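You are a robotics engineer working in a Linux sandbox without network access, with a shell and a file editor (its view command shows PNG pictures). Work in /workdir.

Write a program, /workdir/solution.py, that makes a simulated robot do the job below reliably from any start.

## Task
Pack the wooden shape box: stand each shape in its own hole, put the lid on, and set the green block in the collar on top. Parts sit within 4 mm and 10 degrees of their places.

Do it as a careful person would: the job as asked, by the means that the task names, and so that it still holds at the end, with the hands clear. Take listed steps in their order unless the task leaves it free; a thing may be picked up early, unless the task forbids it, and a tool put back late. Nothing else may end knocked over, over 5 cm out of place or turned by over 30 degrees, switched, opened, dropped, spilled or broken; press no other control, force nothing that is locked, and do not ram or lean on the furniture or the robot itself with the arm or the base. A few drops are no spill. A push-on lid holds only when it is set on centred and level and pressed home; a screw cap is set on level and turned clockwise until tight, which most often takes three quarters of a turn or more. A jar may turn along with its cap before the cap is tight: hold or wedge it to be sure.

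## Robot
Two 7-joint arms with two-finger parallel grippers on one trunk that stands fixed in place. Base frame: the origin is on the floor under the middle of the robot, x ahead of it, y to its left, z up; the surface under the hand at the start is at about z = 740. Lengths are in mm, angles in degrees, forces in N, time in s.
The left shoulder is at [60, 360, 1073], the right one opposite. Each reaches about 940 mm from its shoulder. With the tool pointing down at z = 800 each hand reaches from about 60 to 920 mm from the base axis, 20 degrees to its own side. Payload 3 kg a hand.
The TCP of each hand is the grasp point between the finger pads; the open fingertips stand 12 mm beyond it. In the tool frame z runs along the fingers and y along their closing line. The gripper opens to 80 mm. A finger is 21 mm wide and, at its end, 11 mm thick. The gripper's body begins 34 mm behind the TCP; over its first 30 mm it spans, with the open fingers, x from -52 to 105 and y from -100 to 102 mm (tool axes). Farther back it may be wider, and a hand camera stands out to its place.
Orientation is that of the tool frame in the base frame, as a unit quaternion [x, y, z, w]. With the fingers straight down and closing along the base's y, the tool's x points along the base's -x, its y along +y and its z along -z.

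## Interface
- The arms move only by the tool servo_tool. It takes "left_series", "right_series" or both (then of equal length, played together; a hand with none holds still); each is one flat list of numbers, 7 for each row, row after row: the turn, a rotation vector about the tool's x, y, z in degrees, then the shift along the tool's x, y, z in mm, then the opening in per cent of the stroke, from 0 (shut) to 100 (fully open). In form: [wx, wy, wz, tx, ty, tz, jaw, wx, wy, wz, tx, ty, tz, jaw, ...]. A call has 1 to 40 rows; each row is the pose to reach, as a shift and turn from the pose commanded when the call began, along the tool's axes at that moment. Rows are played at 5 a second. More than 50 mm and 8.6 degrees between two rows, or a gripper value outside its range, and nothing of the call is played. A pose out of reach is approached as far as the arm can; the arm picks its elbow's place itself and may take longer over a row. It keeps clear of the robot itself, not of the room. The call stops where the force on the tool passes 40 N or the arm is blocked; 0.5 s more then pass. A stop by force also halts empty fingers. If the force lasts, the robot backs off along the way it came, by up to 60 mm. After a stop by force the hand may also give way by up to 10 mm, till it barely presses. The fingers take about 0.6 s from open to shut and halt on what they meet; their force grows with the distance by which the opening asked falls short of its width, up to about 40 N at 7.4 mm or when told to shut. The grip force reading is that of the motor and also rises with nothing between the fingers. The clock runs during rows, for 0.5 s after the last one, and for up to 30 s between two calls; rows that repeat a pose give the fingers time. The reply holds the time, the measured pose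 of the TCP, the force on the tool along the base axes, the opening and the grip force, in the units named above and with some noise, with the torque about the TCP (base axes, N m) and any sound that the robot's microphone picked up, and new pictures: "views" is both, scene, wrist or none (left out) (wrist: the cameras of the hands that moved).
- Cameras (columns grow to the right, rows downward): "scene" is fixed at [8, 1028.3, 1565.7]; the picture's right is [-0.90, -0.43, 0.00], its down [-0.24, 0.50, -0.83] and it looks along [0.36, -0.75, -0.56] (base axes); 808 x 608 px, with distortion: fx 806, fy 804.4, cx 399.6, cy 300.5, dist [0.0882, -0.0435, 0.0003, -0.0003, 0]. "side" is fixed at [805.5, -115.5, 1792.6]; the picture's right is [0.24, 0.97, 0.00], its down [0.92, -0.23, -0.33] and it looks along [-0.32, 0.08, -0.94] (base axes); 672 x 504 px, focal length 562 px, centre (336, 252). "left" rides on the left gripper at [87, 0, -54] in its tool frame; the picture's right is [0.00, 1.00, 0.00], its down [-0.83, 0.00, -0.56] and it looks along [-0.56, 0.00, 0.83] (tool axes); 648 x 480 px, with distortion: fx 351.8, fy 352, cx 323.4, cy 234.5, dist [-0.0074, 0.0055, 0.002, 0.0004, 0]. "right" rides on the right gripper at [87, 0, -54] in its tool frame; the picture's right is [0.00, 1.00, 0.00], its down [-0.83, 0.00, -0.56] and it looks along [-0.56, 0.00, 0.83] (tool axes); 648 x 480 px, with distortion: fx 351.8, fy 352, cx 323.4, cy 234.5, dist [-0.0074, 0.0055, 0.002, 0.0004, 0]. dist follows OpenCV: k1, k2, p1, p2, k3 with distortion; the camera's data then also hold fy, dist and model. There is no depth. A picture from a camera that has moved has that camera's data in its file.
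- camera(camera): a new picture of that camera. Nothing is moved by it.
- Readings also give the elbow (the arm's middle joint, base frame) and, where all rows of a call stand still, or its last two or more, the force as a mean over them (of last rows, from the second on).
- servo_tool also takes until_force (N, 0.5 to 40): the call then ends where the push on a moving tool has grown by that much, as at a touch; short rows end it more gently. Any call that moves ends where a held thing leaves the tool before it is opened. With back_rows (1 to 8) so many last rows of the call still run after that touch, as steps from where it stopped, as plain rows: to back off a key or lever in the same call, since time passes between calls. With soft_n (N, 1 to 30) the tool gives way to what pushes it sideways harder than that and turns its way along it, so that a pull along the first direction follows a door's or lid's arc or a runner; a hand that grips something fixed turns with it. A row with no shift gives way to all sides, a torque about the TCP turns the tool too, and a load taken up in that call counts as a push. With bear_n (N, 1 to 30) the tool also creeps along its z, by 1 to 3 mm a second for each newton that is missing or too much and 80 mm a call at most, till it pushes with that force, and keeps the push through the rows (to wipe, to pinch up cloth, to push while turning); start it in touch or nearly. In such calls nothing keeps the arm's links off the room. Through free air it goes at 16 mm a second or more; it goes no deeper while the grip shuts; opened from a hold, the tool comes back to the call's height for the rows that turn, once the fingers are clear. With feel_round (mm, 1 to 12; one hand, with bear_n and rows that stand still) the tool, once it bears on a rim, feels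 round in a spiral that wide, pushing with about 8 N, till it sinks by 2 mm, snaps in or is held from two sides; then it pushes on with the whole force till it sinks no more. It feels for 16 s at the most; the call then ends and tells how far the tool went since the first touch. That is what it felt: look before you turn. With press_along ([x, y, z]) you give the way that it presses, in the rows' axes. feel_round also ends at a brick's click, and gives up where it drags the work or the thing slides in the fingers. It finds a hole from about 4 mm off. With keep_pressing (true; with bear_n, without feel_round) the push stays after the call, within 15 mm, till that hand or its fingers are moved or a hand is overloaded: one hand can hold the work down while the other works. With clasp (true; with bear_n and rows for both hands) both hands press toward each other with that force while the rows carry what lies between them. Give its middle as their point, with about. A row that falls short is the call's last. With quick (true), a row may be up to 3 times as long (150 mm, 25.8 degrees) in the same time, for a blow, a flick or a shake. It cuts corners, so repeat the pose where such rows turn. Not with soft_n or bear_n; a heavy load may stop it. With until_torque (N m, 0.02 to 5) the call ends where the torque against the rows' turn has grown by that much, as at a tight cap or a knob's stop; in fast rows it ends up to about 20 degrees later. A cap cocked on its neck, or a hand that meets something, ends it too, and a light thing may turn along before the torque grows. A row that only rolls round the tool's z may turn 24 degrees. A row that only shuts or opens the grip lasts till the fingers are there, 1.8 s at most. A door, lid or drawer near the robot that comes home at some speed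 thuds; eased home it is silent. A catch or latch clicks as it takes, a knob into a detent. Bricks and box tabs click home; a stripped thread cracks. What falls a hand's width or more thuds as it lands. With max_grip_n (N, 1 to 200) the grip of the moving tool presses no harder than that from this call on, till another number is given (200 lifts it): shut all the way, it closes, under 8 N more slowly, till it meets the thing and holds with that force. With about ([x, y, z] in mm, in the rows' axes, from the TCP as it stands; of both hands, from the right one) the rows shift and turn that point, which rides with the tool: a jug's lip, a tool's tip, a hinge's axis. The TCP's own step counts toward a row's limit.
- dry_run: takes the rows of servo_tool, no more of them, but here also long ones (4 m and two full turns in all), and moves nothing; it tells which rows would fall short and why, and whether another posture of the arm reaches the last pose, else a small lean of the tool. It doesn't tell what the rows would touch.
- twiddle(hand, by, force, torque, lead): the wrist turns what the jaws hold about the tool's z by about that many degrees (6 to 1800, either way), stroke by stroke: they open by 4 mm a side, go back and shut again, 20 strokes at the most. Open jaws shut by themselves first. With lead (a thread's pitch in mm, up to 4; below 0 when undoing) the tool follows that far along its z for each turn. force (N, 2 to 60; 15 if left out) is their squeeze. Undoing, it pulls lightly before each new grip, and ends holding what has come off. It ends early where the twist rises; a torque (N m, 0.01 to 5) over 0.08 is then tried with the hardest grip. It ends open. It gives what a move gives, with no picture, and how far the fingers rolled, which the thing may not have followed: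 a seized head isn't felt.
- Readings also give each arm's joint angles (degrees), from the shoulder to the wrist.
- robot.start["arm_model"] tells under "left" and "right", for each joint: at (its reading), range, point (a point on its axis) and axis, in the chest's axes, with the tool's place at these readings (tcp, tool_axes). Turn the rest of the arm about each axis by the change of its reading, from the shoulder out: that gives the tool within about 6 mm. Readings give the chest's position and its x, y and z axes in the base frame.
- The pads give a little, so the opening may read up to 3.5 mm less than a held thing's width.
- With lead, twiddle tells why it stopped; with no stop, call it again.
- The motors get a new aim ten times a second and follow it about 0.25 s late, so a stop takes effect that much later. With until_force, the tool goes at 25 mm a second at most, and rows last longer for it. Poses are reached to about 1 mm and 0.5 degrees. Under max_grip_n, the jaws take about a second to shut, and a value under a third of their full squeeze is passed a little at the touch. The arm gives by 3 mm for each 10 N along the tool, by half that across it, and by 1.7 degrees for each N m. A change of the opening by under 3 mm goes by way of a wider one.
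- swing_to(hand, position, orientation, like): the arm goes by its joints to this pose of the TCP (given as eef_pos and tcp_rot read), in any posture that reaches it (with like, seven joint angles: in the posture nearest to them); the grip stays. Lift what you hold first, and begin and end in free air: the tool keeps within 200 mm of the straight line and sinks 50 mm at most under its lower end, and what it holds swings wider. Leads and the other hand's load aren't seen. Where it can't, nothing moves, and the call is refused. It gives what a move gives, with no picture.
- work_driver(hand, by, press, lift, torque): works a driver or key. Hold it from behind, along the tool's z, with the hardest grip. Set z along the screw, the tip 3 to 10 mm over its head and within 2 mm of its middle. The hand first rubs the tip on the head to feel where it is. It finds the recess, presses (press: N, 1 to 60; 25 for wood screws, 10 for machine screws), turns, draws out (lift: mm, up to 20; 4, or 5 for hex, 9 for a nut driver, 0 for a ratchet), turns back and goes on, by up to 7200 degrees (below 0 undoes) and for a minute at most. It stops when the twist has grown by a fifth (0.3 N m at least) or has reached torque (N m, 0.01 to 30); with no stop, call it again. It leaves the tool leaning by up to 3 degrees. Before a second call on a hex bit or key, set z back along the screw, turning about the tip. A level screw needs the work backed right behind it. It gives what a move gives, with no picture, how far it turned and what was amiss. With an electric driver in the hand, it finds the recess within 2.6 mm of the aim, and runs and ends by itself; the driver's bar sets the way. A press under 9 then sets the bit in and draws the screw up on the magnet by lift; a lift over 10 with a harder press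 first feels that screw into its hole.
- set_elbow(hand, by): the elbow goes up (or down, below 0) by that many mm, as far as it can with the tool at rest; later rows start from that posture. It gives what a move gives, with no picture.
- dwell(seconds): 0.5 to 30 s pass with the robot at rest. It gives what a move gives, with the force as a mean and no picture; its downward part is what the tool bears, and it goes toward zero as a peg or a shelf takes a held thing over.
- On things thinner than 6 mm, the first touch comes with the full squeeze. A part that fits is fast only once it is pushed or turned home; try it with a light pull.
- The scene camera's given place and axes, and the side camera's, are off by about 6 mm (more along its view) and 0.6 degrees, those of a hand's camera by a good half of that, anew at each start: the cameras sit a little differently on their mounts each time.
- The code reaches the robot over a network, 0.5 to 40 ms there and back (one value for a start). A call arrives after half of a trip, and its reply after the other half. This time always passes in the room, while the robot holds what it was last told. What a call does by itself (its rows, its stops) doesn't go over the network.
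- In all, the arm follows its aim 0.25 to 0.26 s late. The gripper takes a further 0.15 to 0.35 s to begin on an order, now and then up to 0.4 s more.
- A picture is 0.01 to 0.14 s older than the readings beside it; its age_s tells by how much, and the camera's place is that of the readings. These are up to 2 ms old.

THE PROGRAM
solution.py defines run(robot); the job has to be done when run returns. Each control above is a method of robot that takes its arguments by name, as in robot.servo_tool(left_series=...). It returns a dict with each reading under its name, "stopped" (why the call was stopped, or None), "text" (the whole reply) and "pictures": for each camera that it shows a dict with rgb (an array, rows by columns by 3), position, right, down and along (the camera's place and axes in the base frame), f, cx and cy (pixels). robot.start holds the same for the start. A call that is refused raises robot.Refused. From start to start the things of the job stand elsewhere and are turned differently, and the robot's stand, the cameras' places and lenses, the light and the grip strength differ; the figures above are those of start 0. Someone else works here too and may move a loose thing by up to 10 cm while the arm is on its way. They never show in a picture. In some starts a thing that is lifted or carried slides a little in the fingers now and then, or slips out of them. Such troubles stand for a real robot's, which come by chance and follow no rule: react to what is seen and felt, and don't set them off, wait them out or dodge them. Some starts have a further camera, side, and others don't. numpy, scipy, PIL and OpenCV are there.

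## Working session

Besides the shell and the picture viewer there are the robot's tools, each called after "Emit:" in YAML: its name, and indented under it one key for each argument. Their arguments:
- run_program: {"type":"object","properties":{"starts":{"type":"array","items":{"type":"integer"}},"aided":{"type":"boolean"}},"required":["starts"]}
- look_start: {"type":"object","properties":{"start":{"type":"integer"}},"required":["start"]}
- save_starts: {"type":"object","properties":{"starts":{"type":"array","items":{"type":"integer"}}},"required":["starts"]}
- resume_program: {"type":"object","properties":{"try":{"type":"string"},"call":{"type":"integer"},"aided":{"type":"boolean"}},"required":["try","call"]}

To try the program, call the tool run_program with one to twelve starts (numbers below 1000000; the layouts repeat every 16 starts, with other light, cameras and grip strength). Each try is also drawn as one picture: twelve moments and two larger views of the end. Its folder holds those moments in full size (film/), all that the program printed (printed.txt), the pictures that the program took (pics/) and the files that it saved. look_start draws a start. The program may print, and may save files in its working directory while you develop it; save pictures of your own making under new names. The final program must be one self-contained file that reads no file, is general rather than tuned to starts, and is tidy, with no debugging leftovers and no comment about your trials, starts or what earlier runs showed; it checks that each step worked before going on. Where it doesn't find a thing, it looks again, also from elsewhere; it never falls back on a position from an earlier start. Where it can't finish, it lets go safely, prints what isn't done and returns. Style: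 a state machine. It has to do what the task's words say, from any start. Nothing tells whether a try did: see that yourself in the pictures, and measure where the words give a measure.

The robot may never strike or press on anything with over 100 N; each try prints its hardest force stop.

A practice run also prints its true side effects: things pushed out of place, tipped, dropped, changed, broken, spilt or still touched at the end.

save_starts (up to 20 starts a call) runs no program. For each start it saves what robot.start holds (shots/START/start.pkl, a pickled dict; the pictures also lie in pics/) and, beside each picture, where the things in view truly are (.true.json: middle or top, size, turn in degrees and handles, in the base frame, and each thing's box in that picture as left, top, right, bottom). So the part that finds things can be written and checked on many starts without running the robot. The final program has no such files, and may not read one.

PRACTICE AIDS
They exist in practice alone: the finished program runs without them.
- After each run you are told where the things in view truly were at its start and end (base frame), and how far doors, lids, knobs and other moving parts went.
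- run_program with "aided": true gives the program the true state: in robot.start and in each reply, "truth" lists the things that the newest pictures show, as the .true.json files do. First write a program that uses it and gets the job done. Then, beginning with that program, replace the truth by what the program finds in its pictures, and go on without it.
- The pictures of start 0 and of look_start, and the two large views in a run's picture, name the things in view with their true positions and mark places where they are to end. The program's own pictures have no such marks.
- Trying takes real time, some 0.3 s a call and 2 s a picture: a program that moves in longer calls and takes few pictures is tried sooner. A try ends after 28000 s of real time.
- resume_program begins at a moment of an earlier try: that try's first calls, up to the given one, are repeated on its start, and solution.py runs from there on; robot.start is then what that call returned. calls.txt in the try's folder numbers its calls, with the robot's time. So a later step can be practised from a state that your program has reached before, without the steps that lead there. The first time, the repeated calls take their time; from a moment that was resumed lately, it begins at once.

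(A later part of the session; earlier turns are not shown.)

```bash
cd /workdir && cat src/e_moving.py src/f_planning.py
```

```text
# ---------------------------------------------------------------------------- moving

STROKE = 80.0
DOWN = np.diag([-1.0, 1.0, -1.0])


class Trouble(Exception):
    """A move could not be made as planned."""


def tool_axes(yaw, pitch=0.0, roll=0.0):
    """Tool axes; at zero the fingers point down with the camera toward the robot. Pitch lifts the camera."""
    return turn("z", yaw) @ turn("y", pitch) @ turn("x", roll) @ DOWN


def clearance(tool, opening, things, floor, load=None):
    """The least room, up to 30 mm, between the gripper with its load and these things or the floor."""
    points = apply(tool, np.vstack(fingers(opening) + [HAND_SKIN] + ([] if load is None else [load])))
    room = min(30.0, points[:, 2].min() - floor)
    for thing in things:
        near = points[np.linalg.norm(points - thing.pose[:3, 3], axis=1) < thing.radius + thing.berth + room]
        if len(near):
            room = min(room, thing.distance(near).min() - thing.berth)
    return room


class Arm:
    """One arm with its gripper and camera."""
    UPPER_ARM, FOREARM, FOREARM_DIP, WRIST_OFFSET, TOOL_LENGTH = 326.6, 392.8, 12.1, 88.0, 207.0

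    def __init__(self, robot, side):
        self.robot, self.side = robot, side
        sign = 1 if side == "left" else -1
        chest = frame(np.array(robot.start["chest axes"], float).T, robot.start["chest position"])
        self.shoulder = apply(chest, np.array([60.0, 360.0 * sign, 0.0]))
        self.twist_middle = -45.0 * sign
        self.rest = frame(tool_axes(0), (380, 480 * sign, 1030))
        self.opening = STROKE
        self.take_readings(robot.start)
        pictures = robot.start["pictures"]
        self.eye = Eye(self.pose, pictures[side] if side in pictures else robot.camera(camera=side)["pictures"][side])

    def take_readings(self, reply):
        self.pose = frame(Rotation.from_quat(reply[self.side + "_tcp_rot"]).as_matrix(), reply[self.side + "_eef_pos"])
        self.width = reply[self.side + "_grip_width"]

    def posture(self, tool):
        """For a tool pose: the wrist's distance from the shoulder, its bend, and the last joint's twist."""
        axis = tool[:3, 2]
        flange = tool[:3, 3] - self.TOOL_LENGTH * axis - self.shoulder
        outward = unit(flange * (1, 1, 0))
        inward = unit((outward @ axis) * axis - outward)
        wrist = flange + self.WRIST_OFFSET * inward
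        stretch = np.linalg.norm(wrist)
        cosine = (stretch ** 2 + self.FOREARM ** 2 - self.UPPER_ARM ** 2) / (2 * stretch * self.FOREARM)
        slope = np.degrees(np.arcsin(wrist[2] / stretch) - np.arccos(min(cosine, 1))) - self.FOREARM_DIP
        bend = slope - heading((outward @ axis, axis[2]))
        twist = heading((inward @ tool[:3, 0], inward @ tool[:3, 1]))
        return stretch, wrapped(bend), wrapped(twist, self.twist_middle)

    def strain(self, tool):
        """A cost that grows toward the limits of the arm, and is infinite beyond them."""
        stretch, bend, twist = self.posture(tool)
        twist = abs(twist - self.twist_middle)
        if not 255 < stretch < 711 or bend < -20 or twist > 146:
            return np.inf
        return (max(0, stretch - 685) ** 2 / 60 + max(0, 290 - stretch) / 4 + max(0, -bend)
                + max(0, twist - 105) ** 2 / 150)

    def coordinates(self, tool):
        """Place, yaw, pitch and roll, with the yaw counted so that the last joint can follow it."""
        yaw, pitch, roll = Rotation.from_matrix(tool[:3, :3] @ DOWN).as_euler("ZYX", degrees=True)
        middle = heading(tool[:3, 3] - self.shoulder) + self.posture(tool)[2]
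        return np.array([*tool[:3, 3], wrapped(yaw, middle), pitch, roll])

    def path(self, corners, pace):
        """Poses at most pace apart on straight legs from here through the corners, easing off at each."""
        poses = []
        stops = [self.coordinates(pose) for pose in [self.pose, *corners]]
        for a, b in zip(stops, stops[1:]):
            rows = max(np.linalg.norm(b[:3] - a[:3]) / pace, np.abs(b[3:] - a[3:]).sum() / 8.2)
            if rows > 0.02 or not poses:
                times = np.linspace(0, 1, int(np.ceil(1.35 * rows + 0.01)) + 1)[1:]
                shares = np.append(times - 0.35 * np.sin(2 * np.pi * times) / (2 * np.pi), 1.0)
                poses += [frame(tool_axes(*point[3:]), point[:3]) for point in a + np.outer(shares, b - a)]
        return poses

    def series(self, poses):
        back = inverse(self.pose)
        jaw = 100 * np.clip(self.opening / STROKE, 0, 1)
        rows = [(*rotation_vector(step[:3, :3]), *step[:3, 3], jaw) for step in (back @ pose for pose in poses)]
        return {self.side + "_series": [float(number) for row in rows for number in row]}

    def play(self, poses, picture=False, **guards):
        """One call of the servo; gives why it stopped, if it did, and the view."""
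        try:
            reply = self.robot.servo_tool(**self.series(poses), views="wrist" if picture else "none", **guards)
        except self.robot.Refused as refusal:
            raise Trouble(str(refusal)) from refusal
        self.take_readings(reply)
        shot = reply["pictures"].get(self.side) if picture else None
        return reply["stopped"], None if shot is None else View(self.eye, shot, self.pose[:3, 3], self.width)

    def follow(self, poses, picture=False, check=False):
        """Go through the poses in free air, in as many calls as it takes."""
        view = None
        while poses:
            count = 1
            while count < min(len(poses), 38) and difference(poses[count], self.pose)[1] < 165:
                count += 1
            part, poses = poses[:count], poses[count:]
            if check and "fall short" in self.robot.dry_run(**self.series(part))["text"]:
                raise Trouble("the way is out of reach")
            stopped, view = self.play(part + part[-1:], picture and not poses)
            distance, angle = difference(self.pose, part[-1])
            if stopped or distance > 9 or angle > 4:
                raise Trouble(stopped or "the pose was not reached")
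        return view

    def go(self, goal, picture=False, pace=25):
        return self.follow(self.path([goal], pace), picture)

    def feel(self, corners, force):
        """Go slowly through the corners until something is touched; tell whether it was."""
        stopped, _ = self.play(self.path(corners, 5)[:40], until_force=force)
        return stopped is not None

    def grip(self, opening):
        self.opening = opening
        self.play([self.pose] * 3)

    def viewpoint(self, target, distance, twist, pitch):
        """A pose within reach from which the camera looks at a target."""
        axes = tool_axes(heading(target - self.shoulder) + twist, pitch)
        place = target - axes @ (distance * self.eye.mount[:3, 2] + self.eye.mount[:3, 3])
        return self.within(frame(axes, place), 300, 690)

    def within(self, tool, nearest, farthest):
        """The pose, shifted level until the wrist is between these distances from the shoulder."""
        outward = unit((tool[:3, 3] - self.shoulder) * (1, 1, 0))
        for _ in range(80):
            stretch = self.posture(tool)[0]
            if nearest <= stretch <= farthest:
                break
            tool = frame(place=outward * (10 if stretch < nearest else -10)) @ tool
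        return tool


# ---------------------------------------------------------------------------- planning

LOOK_HEIGHT = 85.0      # of the hand over its place when it looks at a thing
RELEASE = 7.0           # by so much the fingers open to let go
SLIGHT_TILT = 25.0      # up to this a thing counts as standing


@dataclass
class Grasp:
    arm: Arm
    tool: np.ndarray
    width: float
    opening: float
    cost: float


@dataclass
class Plan:
    thing: Thing
    grasp: Grasp
    goal: np.ndarray
    packs: bool         # the goal is the thing's seat, not a stop on the table
    cost: float


def right_way_up(thing, pose):
    """The same pose with the thing's top upward, if both its ends are alike."""
    return pose @ thing.flip if pose[2, 2] < 0 and thing.flip is not None else pose


def ways_to_hold(thing, pitches, askew):
    """Tool poses that hold the thing near an end, each with the width held and a cost.

    With askew, a standing block may also be held across its corners.
    """
    axes, middle = thing.pose[:3, :3], thing.pose[:3, 3]
    part = thing.prisms[-1]
    if SLIGHT_TILT < tilt(thing.pose) < 180 - SLIGHT_TILT:
        across = unit(np.cross(UP, axes[:, 2]))
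        options = [(across, UP, axes[:, 2] * end * 10 + UP * lift, lift / 2) for end in (1, -1) for lift in (0, 4, 8)
                   if end * axes[2, 2] > -0.3]
    else:
        top = axes[:, 2] * np.sign(axes[2, 2])
        depth = 4.5 if isinstance(thing, Block) else 1.5
        angles = [(angle, 0.0) for angle in thing.grips]
        if askew and isinstance(thing, Block):
            angles += [(angle, 14.0) for angle in range(0, 180, 15)
                       if min(abs(wrapped(2 * (angle - grip))) for grip in thing.grips) > 20]
        options = [(axes @ turn("z", angle)[:, 0], top, top * (part.high - depth), cost) for angle, cost in angles]
    for closing, top, offset, cost in options:
        extent = part.outline @ (closing @ axes)[:2]
        width = np.ptp(extent) + 0.7
        place = middle + offset + closing * (extent.max() + extent.min()) / 2
        for side, pitch in itertools.product((1, -1), pitches):
            upright = np.column_stack([np.cross(top, side * closing), side * closing, -top])
            yield frame(upright @ turn("y", pitch), place + top * abs(pitch) / 12 * abs(top @ axes[:, 2])), width, cost


class Planner:
    """Chooses grasps, places and routes among the things whose poses are known."""
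    PITCHES = (0, 10, -10, 20, -20, 28, -28, 36, -34)

    def __init__(self, arms, things):
        self.arms, self.things = arms, things
        self.floor = TABLE
        self.failures = []      # arm and tool pose of what did not work
        self.bare = lambda spot: True

    def around(self, *left_out):
        return [thing for thing in self.things if thing.pose is not None and thing not in left_out]

    def reluctance(self, arm, tool):
        """The cost of a tool pose, apart from the room that it has."""
        cost = arm.strain(tool) + (180 - tilt(tool)) * 0.35
        if np.isfinite(cost):
            cost += 14 * sum(failed is arm and np.all(np.less(difference(pose, tool), (20, 15)))
                             for failed, pose in self.failures)
        return cost

    def grasps(self, thing, pitches, askew=True):
        """The grasps that are within reach and have room."""
        others, grasps = self.around(thing), []
        for tool, width, cost in ways_to_hold(thing, pitches, askew):
            if thing.distance(apply(tool, HAND_SKIN)).min() < 4:
                continue
            for arm in self.arms:
                effort = self.reluctance(arm, tool)
                if not np.isfinite(effort + arm.strain(raised(tool, LOOK_HEIGHT))):
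                    continue
                effort += cost + np.linalg.norm(arm.pose[:2, 3] - tool[:2, 3]) / 150
                effort += abs(arm.coordinates(tool)[3] - arm.coordinates(arm.pose)[3]) / 70
                for play, penalty in ((13, 0), (7, 6)):
                    room = clearance(tool, width + play, others, self.floor - 4)
                    if room > 1:
                        grasps.append(Grasp(arm, tool, width, width + play, effort + penalty + 2.5 * max(0, 7 - room)))
                    if room >= 7:
                        break
        return sorted(grasps, key=lambda grasp: grasp.cost)

    def placing(self, arm, thing, hold, width, goals, limit=np.inf):
        """The cheapest of the goals for a thing held like this, as its cost and pose."""
        best = (limit, None)
        tools = [(goal, goal @ inverse(hold)) for goal in goals]
        for effort, goal, tool in sorted(((self.reluctance(arm, tool), goal, tool) for goal, tool in tools),
                                         key=lambda entry: entry[0]):
            if effort >= best[0]:
                break
            room = clearance(raised(tool, 3), width + RELEASE, self.around(thing), self.floor)
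            cost = effort + 3 * max(0, 5 - room)
            if room > 0.5 and cost < best[0] and np.isfinite(arm.strain(raised(tool, LOOK_HEIGHT))):
                best = (cost, goal)
        return best

    def cheapest(self, thing, grasps, goals_for, packs):
        best = None
        for grasp in grasps:
            limit = np.inf if best is None else best.cost - grasp.cost
            if limit <= 0:
                break
            hold = inverse(grasp.tool) @ thing.pose
            cost, goal = self.placing(grasp.arm, thing, hold, grasp.width, goals_for(grasp), limit)
            if goal is not None:
                best = Plan(thing, grasp, goal, packs, grasp.cost + cost)
        return best

    def direct(self, thing, seat, askew=False):
        """A plan that takes a standing thing straight to its seat."""
        if tilt(thing.pose) > SLIGHT_TILT:
            return None
        return self.cheapest(thing, self.grasps(thing, self.PITCHES, askew), lambda grasp: thing.twins(seat), True)

    def free_spots(self, thing):
        """Bare places on the table with room for a thing, those first that both arms reach well."""
        spots = grid(np.arange(330, 700, 30), np.arange(-450, 560, 30))
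        points = at_height(spots, self.floor + 15)
        room = np.min([other.distance(points) for other in self.around(thing)], axis=0) - thing.radius
        far = np.max([np.linalg.norm(spots - arm.shoulder[:2], axis=1) for arm in self.arms], axis=0)
        cost = np.maximum(far, 620) / 10 + np.maximum(75 - room, 0) + np.maximum(400 - spots[:, 0], 0) / 10
        chosen = []
        for index in np.argsort(cost):
            if (room[index] > 20 and all(np.linalg.norm(spots[index] - spot) > 70 for spot in chosen)
                    and self.bare(spots[index], thing.radius + 10)):
                chosen.append(spots[index])
                if len(chosen) == 5:
                    break
        return chosen

    def on_table(self, thing, attitude, spot, yaws=range(0, 360, 30)):
        return [thing.resting(turn("z", yaw) @ attitude, spot, self.floor) for yaw in yaws]

    def relay(self, thing, seat):
        """A plan that stands a thing on the table so that it can go to its seat from there."""
        lying = tilt(thing.pose) > SLIGHT_TILT
        grasps = self.grasps(thing, (44, 48, 52, 38, 30, 20, 0) if lying else self.PITCHES + (44, -43, 52))
        ends = [np.eye(3)] + ([thing.flip[:3, :3]] if lying and thing.flip is not None else [])
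        best, start = None, thing.pose
        for spot in self.free_spots(thing)[:3] if grasps else ():
            for yaw, end in itertools.product(range(0, 360 // thing.symmetry, 30), ends):
                goals = self.on_table(thing, end, spot, yaw + np.arange(0, 360, 360 / thing.symmetry))
                plan = self.cheapest(thing, grasps[:40], lambda grasp: goals, False)
                if plan and (best is None or plan.cost + 3 < best.cost):
                    thing.pose = right_way_up(thing, plan.goal)
                    onward = self.direct(thing, seat)
                    thing.pose = start
                    plan.cost += onward.cost + 15 if onward else np.inf
                    if onward and (best is None or plan.cost < best.cost):
                        best = plan
            if best:
                break
        return best

    def shift(self, thing):
        """A plan that takes a standing thing to a free place well away from where it is."""
        goals = [goal for spot in self.free_spots(thing) if np.linalg.norm(spot - thing.pose[:2, 3]) > 150
                 for goal in self.on_table(thing, np.eye(3), spot)]
        return self.cheapest(thing, self.grasps(thing, self.PITCHES)[:40], lambda grasp: goals, False)

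    def is_in_the_way(self, other, thing, seat):
        """Whether there would be a plan for a thing without the other one."""
        pose, other.pose = other.pose, None
        plan = self.plan(thing, seat)
        other.pose = pose
        return plan is not None

    def rearrange(self, thing):
        """A plan that lays a tumbled thing in the open, where it can be stood up."""
        axis = thing.pose[:3, 2]
        standing = abs(axis[2]) > np.cos(np.radians(SLIGHT_TILT))
        grasps = self.grasps(thing, (-28, -36, -40) if standing else self.PITCHES)
        spots = self.free_spots(thing)[:2]

        def goals_for(grasp):
            level = unit(np.cross(grasp.tool[:3, 1], UP)) if standing else unit(axis * (1, 1, 0))
            goals = []
            for target in (level, -level) if standing else (level,):
                laying = Rotation.align_vectors([target], [axis])[0].as_matrix() @ thing.pose[:3, :3]
                yaws = np.array([0, 45, -45, 180, 135, -135]) - heading(target)
                goals += [goal for spot in spots for goal in self.on_table(thing, laying, spot, yaws)
                          if goal[0, 2] < 0 or thing.flip is not None]
            return goals

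        return self.cheapest(thing, grasps[:40], goals_for, False)

    def plan(self, thing, seat):
        """The next move of a thing toward its seat."""
        plans = [self.direct(thing, seat)]
        if not plans[0] or plans[0].cost > 22:
            plans = [self.direct(thing, seat, askew=True)]
        if not plans[0] or plans[0].cost > 45:
            plans.append(self.relay(thing, seat))
        plans = [plan for plan in plans if plan]
        if not plans and tilt(thing.pose) > SLIGHT_TILT:
            return self.rearrange(thing)
        return min(plans, key=lambda plan: plan.cost, default=None)

    def route(self, arm, goal, carried=None, hold=None):
        """Corners of a free way to a pose: up, across, perhaps nearer the body, and down."""
        load = None if carried is None else apply(hold, carried.hull)
        opening = max(arm.opening, arm.width)
        for height, detour in itertools.product((125, 140, 160, 190, 240, 300), (False, True)):
            first, last = (raised(pose, max(0, self.floor + height - pose[2, 3])) for pose in (arm.pose, goal))
            corners = [first] + [arm.within(pose, 380, 540) for pose in (first, last) if detour] + [last]
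            level = arm.path(corners, 25)[len(arm.path(corners[:1], 25)):]
            if all(250 < arm.posture(pose)[0] < 713
                   and clearance(pose, opening, self.around(carried), self.floor, load) > 11 for pose in level):
                return corners + [goal]
        raise Trouble("there is no free way")
```

```bash
cd /workdir && for s in 37 38 42 43 47 49; do echo "== $s"; grep -E '^[A-Z]' runs/010_start$s/trace.txt | tail -1; echo "feel_round: $(grep -c feel_round runs/010_start$s/trace.txt)"; grep -E 'TROUBLE|REFUSED|dry|False' runs/010_start$s/trace.txt; grep -E 'seated|thing ' runs/010_start$s/trace.txt | grep -oE 'q [0-9.]+' | awk '{print $2}' | sort -n | head -4 | tr '\n' ' '; grep hold\  runs/010_start$s/trace.txt | awk '{print $2}' | sort -n | head -4 | tr '\n' ' '; echo; done
```

```text
== 37
FINISH green block 111s 318MB
feel_round: 1
0.70 0.73 0.75 0.76 0.66 0.67 0.69 0.73 
== 38
FINISH green block 121s 318MB
feel_round: 1
0.67 0.72 0.73 0.75 0.58 0.59 0.65 0.84 
== 42
FINISH green block 120s 323MB
feel_round: 3
0.62 0.65 0.68 0.70 0.65 0.67 0.7 0.72 
== 43
FINISH green block 145s 318MB
feel_round: 1
TROUBLE stopped in row 15 (right hand): the held thing left the tool; the commanded pose is now the measured one
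  seated rectangle False q 0.22 sup 0.33 n 114 [0.2, -1.2, 0.3, -0.6, 0.5]
  thing False q 0.42 sup 0.42 n 64 [433.0, -93.34, 759.75, 174.82, 0.0]
  seated rectangle False q 0.23 sup 0.35 n 37 [-1.4, -0.7, -0.7, 0.1, 0.0]
TROUBLE stopped in row 8 (left hand): the held thing left the tool; the commanded pose is now the measured one
  seated rectangle False q 0.00 sup 0.00 n 0 [-0.0, -1.5, -0.0, -8.8, 0.0]
0.00 0.22 0.23 0.42 0.55 0.58 0.6 0.69 
== 47
FINISH green block 106s 315MB
feel_round: 0
0.60 0.73 0.75 0.77 0.73 0.77 0.78 0.78 
== 49
FINISH green block 126s 320MB
feel_round: 1
TROUBLE stopped in row 9 (left hand): the held thing left the tool; the commanded pose is now the measured one
  seated lid False q 0.39 sup 0.39 n 143 [1.4, 5.3, -1.1, 0.3, 1.3]
0.39 0.67 0.69 0.73 0.54 0.61 0.62 0.62 
```

```bash
cd /workdir && cat src/a_geometry.py src/b_things.py
```

```text
"""Pack the shape box: every shape into its hole, the lid on, the green block into the collar.

Things are found in the pictures of the hand cameras by matching their outlines. Each hand camera
is first calibrated on the box. A state machine (class Job) then moves one thing at a time and
checks every step by sight and by touch. Lengths are in mm, angles in degrees, forces in N.
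"""
import itertools
from dataclasses import dataclass
from functools import lru_cache

import cv2
import numpy as np
from scipy.ndimage import gaussian_filter1d
from scipy.spatial.transform import Rotation

TABLE = 740.0
UP = np.array([0.0, 0.0, 1.0])


# ---------------------------------------------------------------------------- geometry

def turn(axis, degrees):
    """Rotation matrix about a named axis."""
    c, s = np.cos(np.radians(degrees)), np.sin(np.radians(degrees))
    return np.array({"x": [[1, 0, 0], [0, c, -s], [0, s, c]],
                     "y": [[c, 0, s], [0, 1, 0], [-s, 0, c]],
                     "z": [[c, -s, 0], [s, c, 0], [0, 0, 1]]}[axis])


def frame(axes=None, place=(0.0, 0.0, 0.0)):
    """A pose as a 4 x 4 matrix."""
    pose = np.eye(4)
    pose[:3, 3] = place
    if axes is not None:
        pose[:3, :3] = axes
    return pose


def inverse(pose):
    return frame(pose[:3, :3].T, -pose[:3, :3].T @ pose[:3, 3])


def apply(pose, points):
    return points @ pose[:3, :3].T + pose[:3, 3]


def raised(pose, height):
    return frame(place=(0, 0, height)) @ pose


def nudged(pose, step):
    """The pose shifted by step[:3] and turned about its own origin by step[3:]."""
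    return frame(Rotation.from_rotvec(step[3:], degrees=True).as_matrix() @ pose[:3, :3],
                 pose[:3, 3] + step[:3])


def rotation_vector(axes):
    return Rotation.from_matrix(axes).as_rotvec(degrees=True)


def difference(a, b):
    """Distance and angle between two poses."""
    return (np.linalg.norm(a[:3, 3] - b[:3, 3]),
            np.linalg.norm(rotation_vector(a[:3, :3] @ b[:3, :3].T)))


def tilt(pose):
    return np.degrees(np.arccos(np.clip(pose[2, 2], -1, 1)))


def heading(vector):
    return np.degrees(np.arctan2(vector[1], vector[0]))


def wrapped(angle, middle=0.0):
    return (angle - middle + 180) % 360 - 180 + middle


def unit(vectors):
    return vectors / np.maximum(np.linalg.norm(vectors, axis=-1, keepdims=True), 1e-9)


def grid(xs, ys):
    return np.array(list(itertools.product(xs, ys)), float)


def disc(centre, radius, step):
    line = np.arange(-(radius // step), radius // step + 1) * step
    spots = grid(line, line)
    return spots[np.linalg.norm(spots, axis=1) <= radius] + centre[:2]


def at_height(outline, height):
    return np.column_stack([outline, np.full(len(outline), float(height))])


def polygon(corners, radius, first=0.0):
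    angles = np.radians(first + 360 * np.arange(corners) / corners)
    return radius * np.column_stack([np.cos(angles), np.sin(angles)])


def rectangle(width, depth, shear=0.0):
    return np.array([[width - shear, -depth], [width + shear, depth],
                     [-width + shear, depth], [-width - shear, -depth]]) / 2


def star(outer, inner):
    return np.stack([polygon(5, outer, 90), polygon(5, inner, 126)], axis=1).reshape(-1, 2)


def clover(offset, radius):
    """Four round lobes on the axes."""
    span = 45 + np.degrees(np.arcsin(offset / radius / np.sqrt(2)))
    angles = np.radians(np.linspace(-span, span, 13)[:-1])
    lobe = np.column_stack([offset + radius * np.cos(angles), radius * np.sin(angles)])
    return np.vstack([lobe @ turn("z", 90 * k)[:2, :2].T for k in range(4)])


def along_outline(corners, spacing):
    """Points along a closed line of 3D corners, clear of the corners, with their directions."""
    points, directions = [], []
    for a, b in zip(corners, np.roll(corners, -1, axis=0)):
        count = max(1, round(np.linalg.norm(b - a) / spacing))
        points += [a + (b - a) * t for t in (np.arange(count) + 0.75) / (count + 0.5)]
        directions += [unit(b - a)] * count
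    return np.array(points), np.array(directions)


class Prism:
    """A counter-clockwise outline drawn out along z, with a table of distances from it."""

    def __init__(self, outline, low, high):
        self.outline, self.low, self.high = np.asarray(outline, float), low, high
        self.span = np.abs(self.outline).max() + 40
        self.cell = self.span / 300
        inside = np.zeros((601, 601), np.uint8)
        corners = np.round((self.outline + self.span) / self.cell * 16).astype(np.int32)
        cv2.fillPoly(inside, [corners], 1, shift=4)
        self.field = self.cell * (
            cv2.distanceTransform(1 - inside, cv2.DIST_L2, cv2.DIST_MASK_PRECISE)
            - cv2.distanceTransform(inside, cv2.DIST_L2, cv2.DIST_MASK_PRECISE) + inside)

    def flat_distance(self, points):
        near = np.clip(points[..., :2], -self.span, self.span)
        index = np.round((near + self.span) / self.cell).astype(int)
        return self.field[index[..., 1], index[..., 0]] + np.abs(points[..., :2] - near).max(axis=-1)

    def distance(self, points):
        """Distance from the surface, below zero inside."""
        flat = self.flat_distance(points)
        over = np.maximum(self.low - points[:, 2], points[:, 2] - self.high)
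        return np.hypot(np.maximum(flat, 0), np.maximum(over, 0)) + np.minimum(np.maximum(flat, over), 0)

    def hides(self, points, eye, margin):
        """Whether the prism, grown by the margin, stands between the points and the eye."""
        rays = eye - points
        rise = np.where(np.abs(rays[:, 2]) < 1e-6, 1e-6, rays[:, 2])
        ends = (np.array([[self.low - margin], [self.high + margin]]) - points[:, 2]) / rise
        first, last = np.clip(np.sort(ends, axis=0), 0, 1)
        steps = first[:, None] + (last - first)[:, None] * np.linspace(0, 1, 24)
        samples = points[:, None, :2] + steps[..., None] * rays[:, None, :2]
        return (last > first) & (self.flat_distance(samples).min(axis=1) < margin)


# ---------------------------------------------------------------------------- the things

class Thing:
    """A rigid thing made of prisms. Its pose is None while it is not known."""
    bevel = 0.0
    flip = None

    def __init__(self, name, prisms, colour, symmetry=1, grips=(), seat=None, berth=0.0):
        self.name, self.prisms, self.colour = name, prisms, colour
        self.symmetry = symmetry    # turns about z that leave it the same
        self.grips = grips          # directions along which the fingers hold it well
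        self.seat = seat            # its pose when packed, in the frame of what holds it
        self.berth = berth          # extra room to be kept from it
        self.pose = None
        self.corners = np.vstack([at_height(p.outline, z) for p in prisms for z in (p.low, p.high)])
        self.radius = np.linalg.norm(self.corners, axis=1).max()
        self.thinnest = np.ptp(prisms[-1].outline @ polygon(72, 1).T, axis=0).min()
        self.hull = np.vstack([self.corners] + [along_outline(at_height(p.outline, p.low), 12)[0] for p in prisms])

    def twins(self, pose):
        """All poses that look the same as this one."""
        return [pose @ frame(turn("z", 360 * k / self.symmetry)) for k in range(self.symmetry)]

    def resting(self, axes, spot, floor):
        """The pose with these axes that rests on a floor at a spot."""
        return frame(axes, (spot[0], spot[1], floor + self.bevel - (self.corners @ axes[2]).min()))

    def upright(self, step):
        return [turn("z", yaw) for yaw in np.arange(0, 360 / self.symmetry, step)]

    def distance(self, points):
        own = apply(inverse(self.pose), points)
        return np.min([prism.distance(own) for prism in self.prisms], axis=0)

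    def hides(self, points, eye, margin, pose=None):
        back = inverse(self.pose if pose is None else pose)
        return np.any([prism.hides(apply(back, points), apply(back, eye), margin)
                       for prism in self.prisms], axis=0)


class Board(Thing):
    """A large thing that is known by its light faces, whose edges run counter-clockwise round them."""

    def __init__(self, name, prisms, colour, faces, **more):
        super().__init__(name, prisms, colour, **more)
        lines = [along_outline(corners, spacing) for corners, spacing in faces]
        self.points, self.directions = map(np.vstack, zip(*lines))

    def contour(self, eye):
        return self.points, self.directions


class Block(Thing):
    """A small coloured prism that is known by its silhouette."""

    def __init__(self, name, outline, colour, symmetry, grips, seat):
        # The silhouette is smaller than the block by its bevel, and by the sheen on round black sides.
        self.bevel, sheen = (0.0, 0.3) if colour == "black" else (0.6, 0.0)
        half = BLOCK_HEIGHT / 2 - self.bevel
        super().__init__(name, [Prism(outline, -half, half)], colour, symmetry, grips, seat)
        edges = []
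        sides = np.cross(at_height(unit(np.roll(outline, -1, axis=0) - outline), 0), UP)
        for end in (1, -1):
            points, directions = along_outline(at_height(outline, end * half), 3.0)
            edges += [(p, d, np.cross(d, UP), end * UP) for p, d in zip(points, directions)]
        for corner, before, after in zip(outline, np.roll(sides, 1, axis=0), sides):
            if np.cross(before, after)[2] > 0:
                edges += [((*corner, z) - sheen * unit(before + after), UP, before, after)
                          for z in np.linspace(-17, 17, 12)]
        self.points, self.directions, self.face_a, self.face_b = map(np.array, zip(*edges))
        self.flip = self.find_flip()

    def find_flip(self):
        """The half turn that leaves the block the same upside down; None if it has a right way up."""
        for axis in "xy":
            if np.abs(self.prisms[0].flat_distance(self.corners @ turn(axis, 180))).max() < 1:
                return frame(turn(axis, 180))
        return None

    def contour(self, eye):
        """Points of the silhouette seen from the eye, with their directions counter-clockwise."""
        rays = self.points - eye
        rim = ((self.face_a * rays).sum(axis=1) < 0) != ((self.face_b * rays).sum(axis=1) < 0)
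        points, directions, rays = self.points[rim], self.directions[rim], unit(rays[rim])
        outward = unit(np.cross(rays, directions))
        sense = np.sign((outward * (self.face_a + self.face_b)[rim]).sum(axis=1))[:, None]
        free = ~self.prisms[0].hides(points + 1.2 * sense * outward + 60 * rays, eye, 0.0)
        return points[free], (sense * directions)[free]


BLOCK_HEIGHT = 40.0
BOX_LEDGE, BOX_TOP, HOLE_PITCH = 30.0, 48.0, 64.0
LID_TOP, COLLAR_TOP = 50.0, 65.0
LEAFLET_STANDING = turn("x", 90)
COLLAR_FACES = [(at_height(polygon(8, 26.0, 22.5), COLLAR_TOP), 3.0),
                (at_height(polygon(8, 19.3, 22.5)[::-1], COLLAR_TOP), 3.0)]
COLLAR = Board("collar", [Prism(polygon(8, 26.0, 22.5), 0, COLLAR_TOP)], "wood", COLLAR_FACES, symmetry=8)

# name: outline, outline of its hole, colour, symmetry, grips, and the hole's column, row and turn
SHAPES = {
    "star": (star(20.8, 11.2), star(23.9, 12.75), "white", 5, (18, 54, 90, 126, 162), (-1, 1, 0)),
    "parallelogram": (rectangle(31.2, 22.35, 9.7), rectangle(34.5, 25.3, 11), "pink", 2, (90, -23.5), (0, 1, 0)),
    "clover": (clover(11.5, 9.62), clover(11.5, 10.7), "black", 4, (45, 135), (1, 1, 0)),
    "rectangle": (rectangle(23.3, 37.1), rectangle(26.3, 40.3), "yellow", 2, (0, 90), (-1, 0, 0)),
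    "diamond": (polygon(4, 1) * (19.55, 23.95), polygon(4, 1) * (21.5, 26.3), "purple", 2, (39.2, -39.2), (1, 0, 0)),
    "square": (rectangle(27.6, 27.6), rectangle(30.7, 30.7), "red", 4, (0, 90), (-1, -1, 20)),
    "oval": (polygon(40, 1) * (22.35, 15.3), polygon(40, 1) * (23.55, 16.6), "orange", 2, (90,), (0, -1, 0)),
    "hexagon": (polygon(6, 18.75), polygon(6, 20.5), "blue", 6, (30, 90, 150), (1, -1, 0)),
}


def make_things():
    """The shapes, the box, the lid, the green block and what stands in the way."""
    shapes, holes = [], []
    for name, (outline, hole, colour, symmetry, grips, (column, row, angle)) in SHAPES.items():
        seat = frame(turn("z", angle), (column * HOLE_PITCH, row * HOLE_PITCH, BOX_LEDGE + BLOCK_HEIGHT / 2))
        shapes.append(Block(name, outline, colour, symmetry, grips, seat))
        holes.append((apply(seat, at_height(hole[::-1], BOX_TOP - seat[2, 3])), 4.0))
    box = Board("box", [Prism(rectangle(206, 206), 0, BOX_LEDGE), Prism(rectangle(190, 190), 0, BOX_TOP)],
                "wood", holes + [(at_height(rectangle(190, 190), BOX_TOP), 6.0)])
    lid = Board("lid", [Prism(rectangle(206, 206), 0, LID_TOP), *COLLAR.prisms], "wood",
                [(at_height(rectangle(205, 205), LID_TOP), 6.0), *COLLAR_FACES],
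                symmetry=4, grips=(0, 90, 45, 135), seat=frame(place=(0, 0, BOX_LEDGE)))
    block = Block("green block", polygon(8, 17.65, 22.5), "green", 8, (0, 45, 90, 135),
                  frame(place=(0, 0, LID_TOP + BLOCK_HEIGHT / 2)))
    page = np.array([[0, 0, -210], [0, 0, 210], [142, 265, 210], [142, 265, -210]], float)
    leaflet = Board("leaflet", [Prism([[0, 0], [200, 0], [142, 265]], -210, 210)], "white",
                    [(page, 8.0)], berth=9.0)
    ball = Thing("ball in its dish", [Prism(polygon(24, 48), 0, 28), Prism(polygon(24, 36), 0, 71)], "lime",
                 berth=6.0)
    return shapes, box, lid, block, leaflet, ball


# The gripper in its tool frame: convex pieces, each given by sections (z, x from, x to, y from, y to).
FINGER = [[(12, -9, 9, 0, 11), (6, -10.5, 10.5, 0, 15), (-8, -10.5, 10.5, 0, 19)],
          [(-8, -10.5, 10.5, 4, 19), (-22, -10.5, 10.5, 10, 26), (-36, -10.5, 10.5, 10, 26)]]
HAND = [[(-34, -14, 14, -102, 102), (-70, -21, 21, -102, 102), (-116, -31, 31, -102, 102)],
        [(-40, -53, -14, -16, 16), (-88, -53, -14, -16, 16)],
        [(-46, 91, 93, -17, 17), (-59, 74, 102, -17, 17), (-73, 55, 111, -17, 17), (-100, 20, 80, -17, 17)],
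        [(-105, -46, 46, -46, 46), (-260, -55, 55, -55, 55)]]


def skin(piece, spacing):
    """Points on the surface of a convex piece."""
    sections = np.array(piece, float)[::-1]
    points = []
    for z in np.union1d(sections[:, 0], np.arange(sections[0, 0], sections[-1, 0], spacing)):
        x0, x1, y0, y1 = (np.interp(z, sections[:, 0], sections[:, k]) for k in range(1, 5))
        xs, ys = (np.linspace(a, b, int((b - a) / spacing) + 2) for a, b in ((x0, x1), (y0, y1)))
        rim = grid(xs, ys) if z == sections[-1, 0] else np.vstack([grid(xs, (y0, y1)), grid((x0, x1), ys)])
        points.append(at_height(rim, z))
    return np.vstack(points)


FINGER_SKINS = [skin(piece, 6.0) for piece in FINGER]
HAND_SKIN = np.vstack([skin(piece, 18.0) for piece in HAND])


def fingers(opening):
    """Point clouds of the pieces of both fingers."""
    return [(points + (0, opening / 2, 0)) * (1, side, 1) for points in FINGER_SKINS for side in (1, -1)]
```

```bash
cd /workdir && cat src/c_seeing.py
```

```text
# ---------------------------------------------------------------------------- seeing

# hue, its tolerance, least and most saturation, least and most brightness (the table's is 1)
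COLOURS = {
    "red": (3, 8, 0.55, 1.1, 0.2, 9), "orange": (19, 6, 0.7, 1.1, 0.3, 9), "yellow": (42, 8, 0.75, 1.1, 0.4, 9),
    "pink": (346, 10, 0.35, 0.8, 0.4, 9), "purple": (266, 20, 0.3, 1.1, 0.15, 9),
    "blue": (217, 16, 0.4, 1.1, 0.2, 9), "green": (153, 20, 0.35, 1.1, 0.12, 9),
    "lime": (64, 10, 0.6, 1.1, 0.6, 9), "wood": (32, 10, 0.3, 0.7, 1.1, 9),
    "white": (0, 999, -1, 0.3, 1.15, 9), "black": (0, 999, -1, 0.45, -1, 0.48),
    "table": (0, 999, -1, 0.2, 0.5, 1.5), "glare": (0, 999, -1, 0.45, 1.25, 9),
}


def ramp(values, width):
    return np.clip(values / width + 0.5, 0, 1)


class Eye:
    """A hand camera: where it sits on the tool and how it renders the table's grey."""

    def __init__(self, tool, picture):
        self.given = inverse(tool) @ self.given_pose(picture)
        self.mount = self.given
        self.grey = np.full(3, 85, np.float32)

    @staticmethod
    def given_pose(picture):
        axes = np.column_stack([picture["right"], picture["down"], picture["along"]])
        return frame(Rotation.from_matrix(axes).as_matrix(), picture["position"])

    def balance(self, views):
        self.grey, _ = table_colour(np.vstack([view.samples() for view in views]), self.grey)
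        for view in views:
            view.prepare()


def table_colour(pixels, guess):
    """The most common colour near a guess, and the share of the pixels that have it."""
    mix = np.array([[1, 0, 0.1], [-1, -1, 0.1], [0, 1, 0.1]])
    shades, middle = np.log(pixels + 1) @ mix, np.log(guess + 1) @ mix
    for width in (0.28, 0.2, 0.14, 0.1):
        near = np.linalg.norm(shades - middle, axis=1) < width
        if not near.any():
            return guess, 0.0
        middle = np.median(shades[near], axis=0)
    return np.median(pixels[near], axis=0).astype(np.float32), near.mean()


class View:
    """A picture of a hand camera, with the tool's pose and opening when it was taken.

    What is worked out from a picture is large, so only the latest few results are kept.
    """

    def __init__(self, eye, picture, place, opening):
        self.eye = eye
        self.raw = np.array(picture["rgb"], np.uint8)
        self.size = np.array(self.raw.shape[1::-1])
        self.focal = np.array([picture["f"], picture.get("fy", picture["f"])], float)
        self.centre = np.array([picture["cx"], picture["cy"]], float)
        self.distortion = np.array(picture.get("dist", np.zeros(5)), float)
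        self.tool = frame((Eye.given_pose(picture) @ inverse(eye.given))[:3, :3], place)
        self.opening = opening
        self.prepare()

    def samples(self):
        return cv2.blur(self.raw, (3, 3))[:2 * self.size[1] // 3:5, ::5].reshape(-1, 3).astype(np.float32)

    def prepare(self):
        """Work out what depends on the eye's calibration: the fingers' cover and the table's colour."""
        covered = np.zeros(self.raw.shape[:2], np.uint8)
        for points in fingers(self.opening):
            pixels = self.project(apply(self.tool, points[points[:, 2] > -30]))
            cv2.fillConvexPoly(covered, cv2.convexHull(pixels.astype(np.int32)), 1)
        covered[[0, -1], :] = covered[:, [0, -1]] = 1
        self.clear = cv2.dilate(covered, np.ones((11, 11), np.uint8)) == 0
        grey, share = table_colour(self.samples(), self.eye.grey)
        self.grey = grey if share > 0.25 else self.eye.grey
        for kept in (View.hsv, View.likeness, View.gradient, View.slopes):
            kept.cache_clear()

    @property
    def camera(self):
        return self.tool @ self.eye.mount

    def pixels(self, local):
        """Pixels of points given in the camera's frame."""
        depth = np.maximum(local[..., 2], 1.0)
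        x, y = np.clip(local[..., 0] / depth, -1.5, 1.5), np.clip(local[..., 1] / depth, -1.5, 1.5)
        k1, k2, p1, p2, k3 = self.distortion.tolist()
        r2 = x * x + y * y
        gain = 1 + r2 * (k1 + r2 * (k2 + r2 * k3)) + 2 * (p1 * y + p2 * x)
        (fx, fy), (cx, cy) = self.focal.tolist(), self.centre.tolist()
        return np.stack([(x * gain + p2 * r2) * fx + cx, (y * gain + p1 * r2) * fy + cy], axis=-1)

    def project(self, points):
        return self.pixels(apply(inverse(self.camera), points))

    def ray(self, pixel):
        return unit(self.camera[:3, :3] @ np.append((pixel - self.centre) / self.focal, 1.0))

    def on_level(self, pixel, height):
        """The point at this height that a pixel shows."""
        eye, ray = self.camera[:3, 3], self.ray(pixel)
        return eye + ray * (height - eye[2]) / min(ray[2], -1e-3)

    def index(self, pixels):
        """The numbers of the nearest pixels, counted row after row."""
        columns, rows = (np.clip(pixels[..., k] + 0.5, 0, int(self.size[k]) - 1).astype(int) for k in (0, 1))
        return rows * self.size[0] + columns

    def read(self, image, pixels):
        return np.take(image.reshape(-1, *image.shape[2:]), self.index(pixels), axis=0)

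    def shows(self, points, others=()):
        """Which points are in the picture, hidden neither by the fingers nor by other things."""
        seen = self.read(self.clear, self.project(points))
        for other in others:
            if seen.any():
                seen &= ~other.hides(points, self.camera[:3, 3], 0.5)
        return seen

    @lru_cache(5)
    def light(self):
        """The picture in proportion to the light, slightly smoothed."""
        return cv2.GaussianBlur(self.raw.astype(np.float32) ** 2, (0, 0), 0.6)

    @lru_cache(5)
    def hsv(self):
        balanced = cv2.GaussianBlur(np.sqrt(self.light()), (0, 0), 0.8) / self.grey + 0.02
        return cv2.split(cv2.cvtColor(balanced, cv2.COLOR_RGB2HSV))

    @lru_cache(12)
    def likeness(self, colour):
        """How much each pixel has this colour, from 0 to 1."""
        hue, saturation, value = self.hsv()
        middle, tolerance, pale, strong, dark, light = COLOURS[colour]
        return (ramp(tolerance - 180 + np.abs(np.abs(hue - middle) - 180), 6)
                * ramp(np.minimum(saturation - pale, strong - saturation), 0.16)
                * ramp(np.minimum(value / max(dark, 1e-3) - 1, 1 - value / light), 0.5))

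    @lru_cache(5)
    def gradient(self):
        """Per pixel and colour channel, the relative change to the right and the one downward."""
        levels = np.log(np.sqrt(self.light()) / self.grey + 0.3)
        return [cv2.Sobel(levels, -1, *way, scale=1 / 8) for way in ((1, 0), (0, 1))]

    @lru_cache(6)
    def slopes(self, thing, blur):
        """Per pixel, how well an edge of this thing fits: two channels by tone, two by direction alone."""
        gx, gy = self.gradient()
        if isinstance(thing, Block):
            tx, ty = (cv2.Sobel(self.likeness(thing.colour), -1, *way, scale=0.6 / 8) for way in ((1, 0), (0, 1)))
            xx, xy, yy = ((a * b) @ np.ones(3, np.float32) for a, b in ((gx, gx), (gx, gy), (gy, gy)))
            toned, directed = 0.5 / np.sqrt(tx * tx + ty * ty + 0.003), 0.5 / (xx + yy + 0.003)
            maps = [tx * toned, ty * toned, (xx - yy) * directed, 2 * xy * directed]
        else:
            tx, ty = gx[..., 0], gy[..., 0]
            toned = 1 / np.sqrt(tx * tx + ty * ty + 0.002)
            maps = [tx * toned, ty * toned, 0 * tx, 0 * tx]
        gain = self.clear * np.float32(np.hypot(1, blur / 1.8))
        return cv2.merge([cv2.GaussianBlur(each * self.clear, (0, 0), blur) * gain for each in maps])

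    def contour(self, thing, pose):
        """The thing's contour in its own frame, and its directions in the camera's."""
        relative = inverse(self.camera) @ pose
        points, directions = thing.contour(inverse(relative)[:3, 3])
        return points, directions @ relative[:3, :3].T

    def blobs(self, colour, most):
        """Pixels at the middles of block-sized patches of a colour, the clearest first."""
        tone = cv2.resize(self.likeness(colour) * self.clear, None, fx=0.25, fy=0.25, interpolation=cv2.INTER_AREA)
        size = 2.2 * self.focal[0] / max(self.camera[2, 3] - TABLE - 20, 80)
        response = cv2.GaussianBlur(tone, (0, 0), size) - cv2.GaussianBlur(tone, (0, 0), 2.5 * size)
        rows, columns = np.nonzero((response == cv2.dilate(response, np.ones((9, 9)))) & (response > 0.1))
        order = np.argsort(-response[rows, columns])[:most]
        return np.column_stack([columns, rows])[order] * 4 + 1.5


def rate(thing, views, poses, shifts, step, others=(), most=70):
    """How well the views show the thing, for every pose (rows) with every level shift (columns)."""
    totals, counts = np.zeros((2, len(poses), len(shifts)))
    for view in views:
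        back = inverse(view.camera)
        moves = (shifts @ back[:3, :2].T).astype(np.float32)[:, None]
        blur = max(1, round(0.5 * step * view.focal[0] / max(view.camera[2, 3] - poses[0][2, 3], 60)))
        for pose, total, count in zip(poses, totals, counts):
            own, directions = view.contour(thing, pose)
            keep = np.unique(np.linspace(0, len(own) - 1, most).astype(int))
            if others:
                keep = keep[view.shows(apply(pose, own[keep]), others)]
            local = apply(back @ pose, own[keep]).astype(np.float32) + moves
            (x, y, z), (dx, dy, dz) = np.moveaxis(local, -1, 0), directions[keep].astype(np.float32).T
            nx, ny = y * dz - z * dy, z * dx - x * dz
            length = np.sqrt(nx * nx + ny * ny + 1e-9)
            nx, ny = nx / length, ny / length
            index = view.index(view.pixels(local))
            found = np.take(view.slopes(thing, blur).reshape(-1, 4), index, axis=0)
            total += (found[..., 2] * (nx * nx - ny * ny) + found[..., 3] * 2 * nx * ny
                      - found[..., 0] * nx - found[..., 1] * ny).sum(axis=1)
            count += np.take(view.clear, index).sum(axis=1)
    return totals / (counts + 0.3 * most)


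def scan(thing, views, poses, shifts, step, others=(), most=70):
    """Each pose with its best level shift and the score for that, the best first."""
    results = [(scores.max(), frame(place=(*shifts[scores.argmax()], 0)) @ pose)
               for pose, scores in zip(poses, rate(thing, views, poses, shifts, step, others, most))]
    return sorted(results, key=lambda result: -result[0])


@dataclass
class Edges:
    """Where a view shows the edges that belong to points of a thing."""
    view: View
    points: np.ndarray
    pixels: np.ndarray
    normals: np.ndarray
    crisp: np.ndarray       # whether each is a sharp edge that runs the right way
    expected: int           # points of the contour that are in sight
    whole: int              # points of the contour

    def gaps(self, pose):
        return ((self.pixels - self.view.project(apply(pose, self.points))) * self.normals).sum(axis=1)


def find_edges(view, thing, pose, reach, others=()):
    """Look for the thing's edges up to so many pixels across its expected contour."""
    own, directions = view.contour(thing, pose)
    seen = view.shows(apply(pose, own), others)
    if isinstance(thing, Board):
        seen &= ~thing.hides(apply(pose, own), view.camera[:3, 3], -0.8, pose)
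    if not seen.any():
        return Edges(view, np.zeros((0, 3)), np.zeros((0, 2)), np.zeros((0, 2)), np.zeros(0, bool), 0, len(own))
    local = apply(inverse(view.camera) @ pose, own[seen])
    pixels, normals = view.pixels(local), unit(np.cross(local, directions[seen])[:, :2])
    steps = np.arange(-reach - 3, reach + 3.1, 0.5)
    lines = (pixels[:, None] + normals[:, None] * steps[:, None]).astype(np.float32)
    profile = cv2.remap(view.light(), lines, None, cv2.INTER_CUBIC, borderMode=cv2.BORDER_REPLICATE)
    profile /= view.grey.mean() ** 2
    slope = gaussian_filter1d(profile, 1.2, axis=1, order=1)
    level = np.sqrt(np.abs(gaussian_filter1d(profile.max(axis=2), 2.5, axis=1)) + 0.02)
    if isinstance(thing, Board):
        strength, trust = -slope[..., 0], 1.0
    else:
        tone = cv2.remap(view.likeness(thing.colour), lines, None, cv2.INTER_LINEAR)
        strength = np.linalg.norm(slope, axis=2)
        trust = 0.15 + np.maximum(np.roll(tone, 5, axis=1) - np.roll(tone, -5, axis=1), 0)
    before, after = np.roll(strength, 1, axis=1), np.roll(strength, -1, axis=1)
    peaks = (strength > before) & (strength >= after) & (strength > 0.025 * level) & (np.abs(steps) <= reach)
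    merit = peaks * np.abs(strength / level) ** 0.7 * trust / (1 + (steps / reach) ** 2)
    rows = np.flatnonzero(merit.max(axis=1) > 0)
    index = (rows, merit[rows].argmax(axis=1))
    offset = steps[index[1]] + 0.25 * (before - after)[index] / (before - 2 * strength + after)[index]
    pixels, normals = pixels[rows] + normals[rows] * offset[:, None], normals[rows]
    flank = np.minimum(np.roll(strength, 6, axis=1), np.roll(strength, -6, axis=1))[index]
    gradient = np.stack([view.read(way, pixels) for way in view.gradient()], axis=-1)
    across = np.einsum("nck,nk->nc", gradient, normals)
    crisp = (flank < 0.45 * strength[index]) & ((across ** 2).sum(axis=1) > 0.85 * (gradient ** 2).sum(axis=(1, 2)))
    return Edges(view, own[seen][rows], pixels, normals, crisp, len(local), len(own))


def adjust(edges, pose, expected, spread, noise, axes=np.eye(3), eye=None):
    """The pose that best explains the edges; with an eye, its mount is corrected as well.

    The spread tells how far the pose may be from the expected one, along and about the axes.
    """
    both = np.kron(np.eye(2), axes)
    size = 12 if eye else 6
    belief = np.diag(1 / np.append(spread, [4, 4, 4, 0.6, 0.6, 0.6])[:size] ** 2)
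    belief[:6, :6] = both @ belief[:6, :6] @ both.T
    for _ in range(8 if eye else 4):
        off = np.append(expected[:3, 3] - pose[:3, 3], rotation_vector(expected[:3, :3] @ pose[:3, :3].T))
        if eye:
            back = inverse(eye.mount) @ eye.given
            off = np.concatenate([off, back[:3, 3], rotation_vector(back[:3, :3])])
        matrix, pull = belief.copy(), belief @ off
        for part in edges:
            camera, points, gaps = part.view.camera, apply(pose, part.points), part.gaps(pose)
            local = apply(inverse(camera), points)
            inward = -(part.normals * local[:, :2]).sum(axis=1) / local[:, 2]
            by_camera = np.column_stack([part.normals, inward]) * part.view.focal[0] / local[:, 2:]
            by_base = by_camera @ camera[:3, :3].T
            rows = np.hstack([by_base, np.radians(np.cross(points - pose[:3, 3], by_base)),
                              -by_camera, -np.radians(np.cross(local, by_camera))])[:, :size]
            weighted = rows.T * np.where(part.crisp, 1, 0.2) / (1 + (gaps / noise) ** 2) / max(noise, 0.7) ** 2
            matrix += weighted @ rows
            pull += weighted @ gaps
        step = np.linalg.solve(matrix, pull)
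        pose = nudged(pose, step[:6])
        if eye:
            eye.mount = eye.mount @ nudged(np.eye(4), step[6:])
    return pose


@dataclass
class Match:
    """A pose with the share of the visible contour that supports it."""
    pose: np.ndarray
    support: float
    points: int
    in_sight: float


# How far a pose may be off, along and about three axes.
RESTING = (15, 15, 0.03, 0.01, 0.01, 15)
STANDING = (15, 15, 1.0, 0.3, 0.3, 15)
FREE = (15, 15, 15, 15, 15, 15)


def fit(thing, views, pose, spread, others=(), reaches=(6, 4, 2.5, 2), axes=np.eye(3), expected=None):
    """Refine a pose on the edges that the views show."""
    expected = pose if expected is None else expected
    for reach in reaches:
        edges = [find_edges(view, thing, pose, reach, others) for view in views]
        pose = adjust(edges, pose, expected, spread, max(0.5, reach / 4), axes)
    points = sum(part.expected for part in edges)
    close = sum((part.crisp & (np.abs(part.gaps(pose)) < 1.3)).sum() for part in edges)
    return Match(pose, close / max(points, 1), points, max(part.expected / max(part.whole, 1) for part in edges))


def filling(block, views, pose, others=()):
    """How much more of the block's colour there is inside its silhouette than just outside.

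    Glare counts too, as long as some of the colour itself shows.
    """
    inside, outside, glare = [], [], []
    for view in views:
        own, directions = view.contour(block, pose)
        seen = view.shows(apply(pose, own), others)
        local = apply(inverse(view.camera) @ pose, own[seen])
        outward = unit(np.cross(local, directions[seen]))
        within = np.vstack([view.pixels(local - depth * outward) for depth in (2, 6, 10, 14)])
        beyond = np.vstack([view.pixels(local + depth * outward) for depth in (3, 6)])
        inside.append(view.read(view.likeness(block.colour), within))
        outside.append(view.read(view.likeness(block.colour), beyond))
        glare.append(view.read(view.likeness("glare"), within) * (1 - inside[-1]))
    if not sum(map(len, inside)):
        return 0.0
    inside, outside, glare = (np.concatenate(shares).mean() for shares in (inside, outside, glare))
    return inside - outside + (0 if block.colour == "white" else min(glare, 2 * inside))
```

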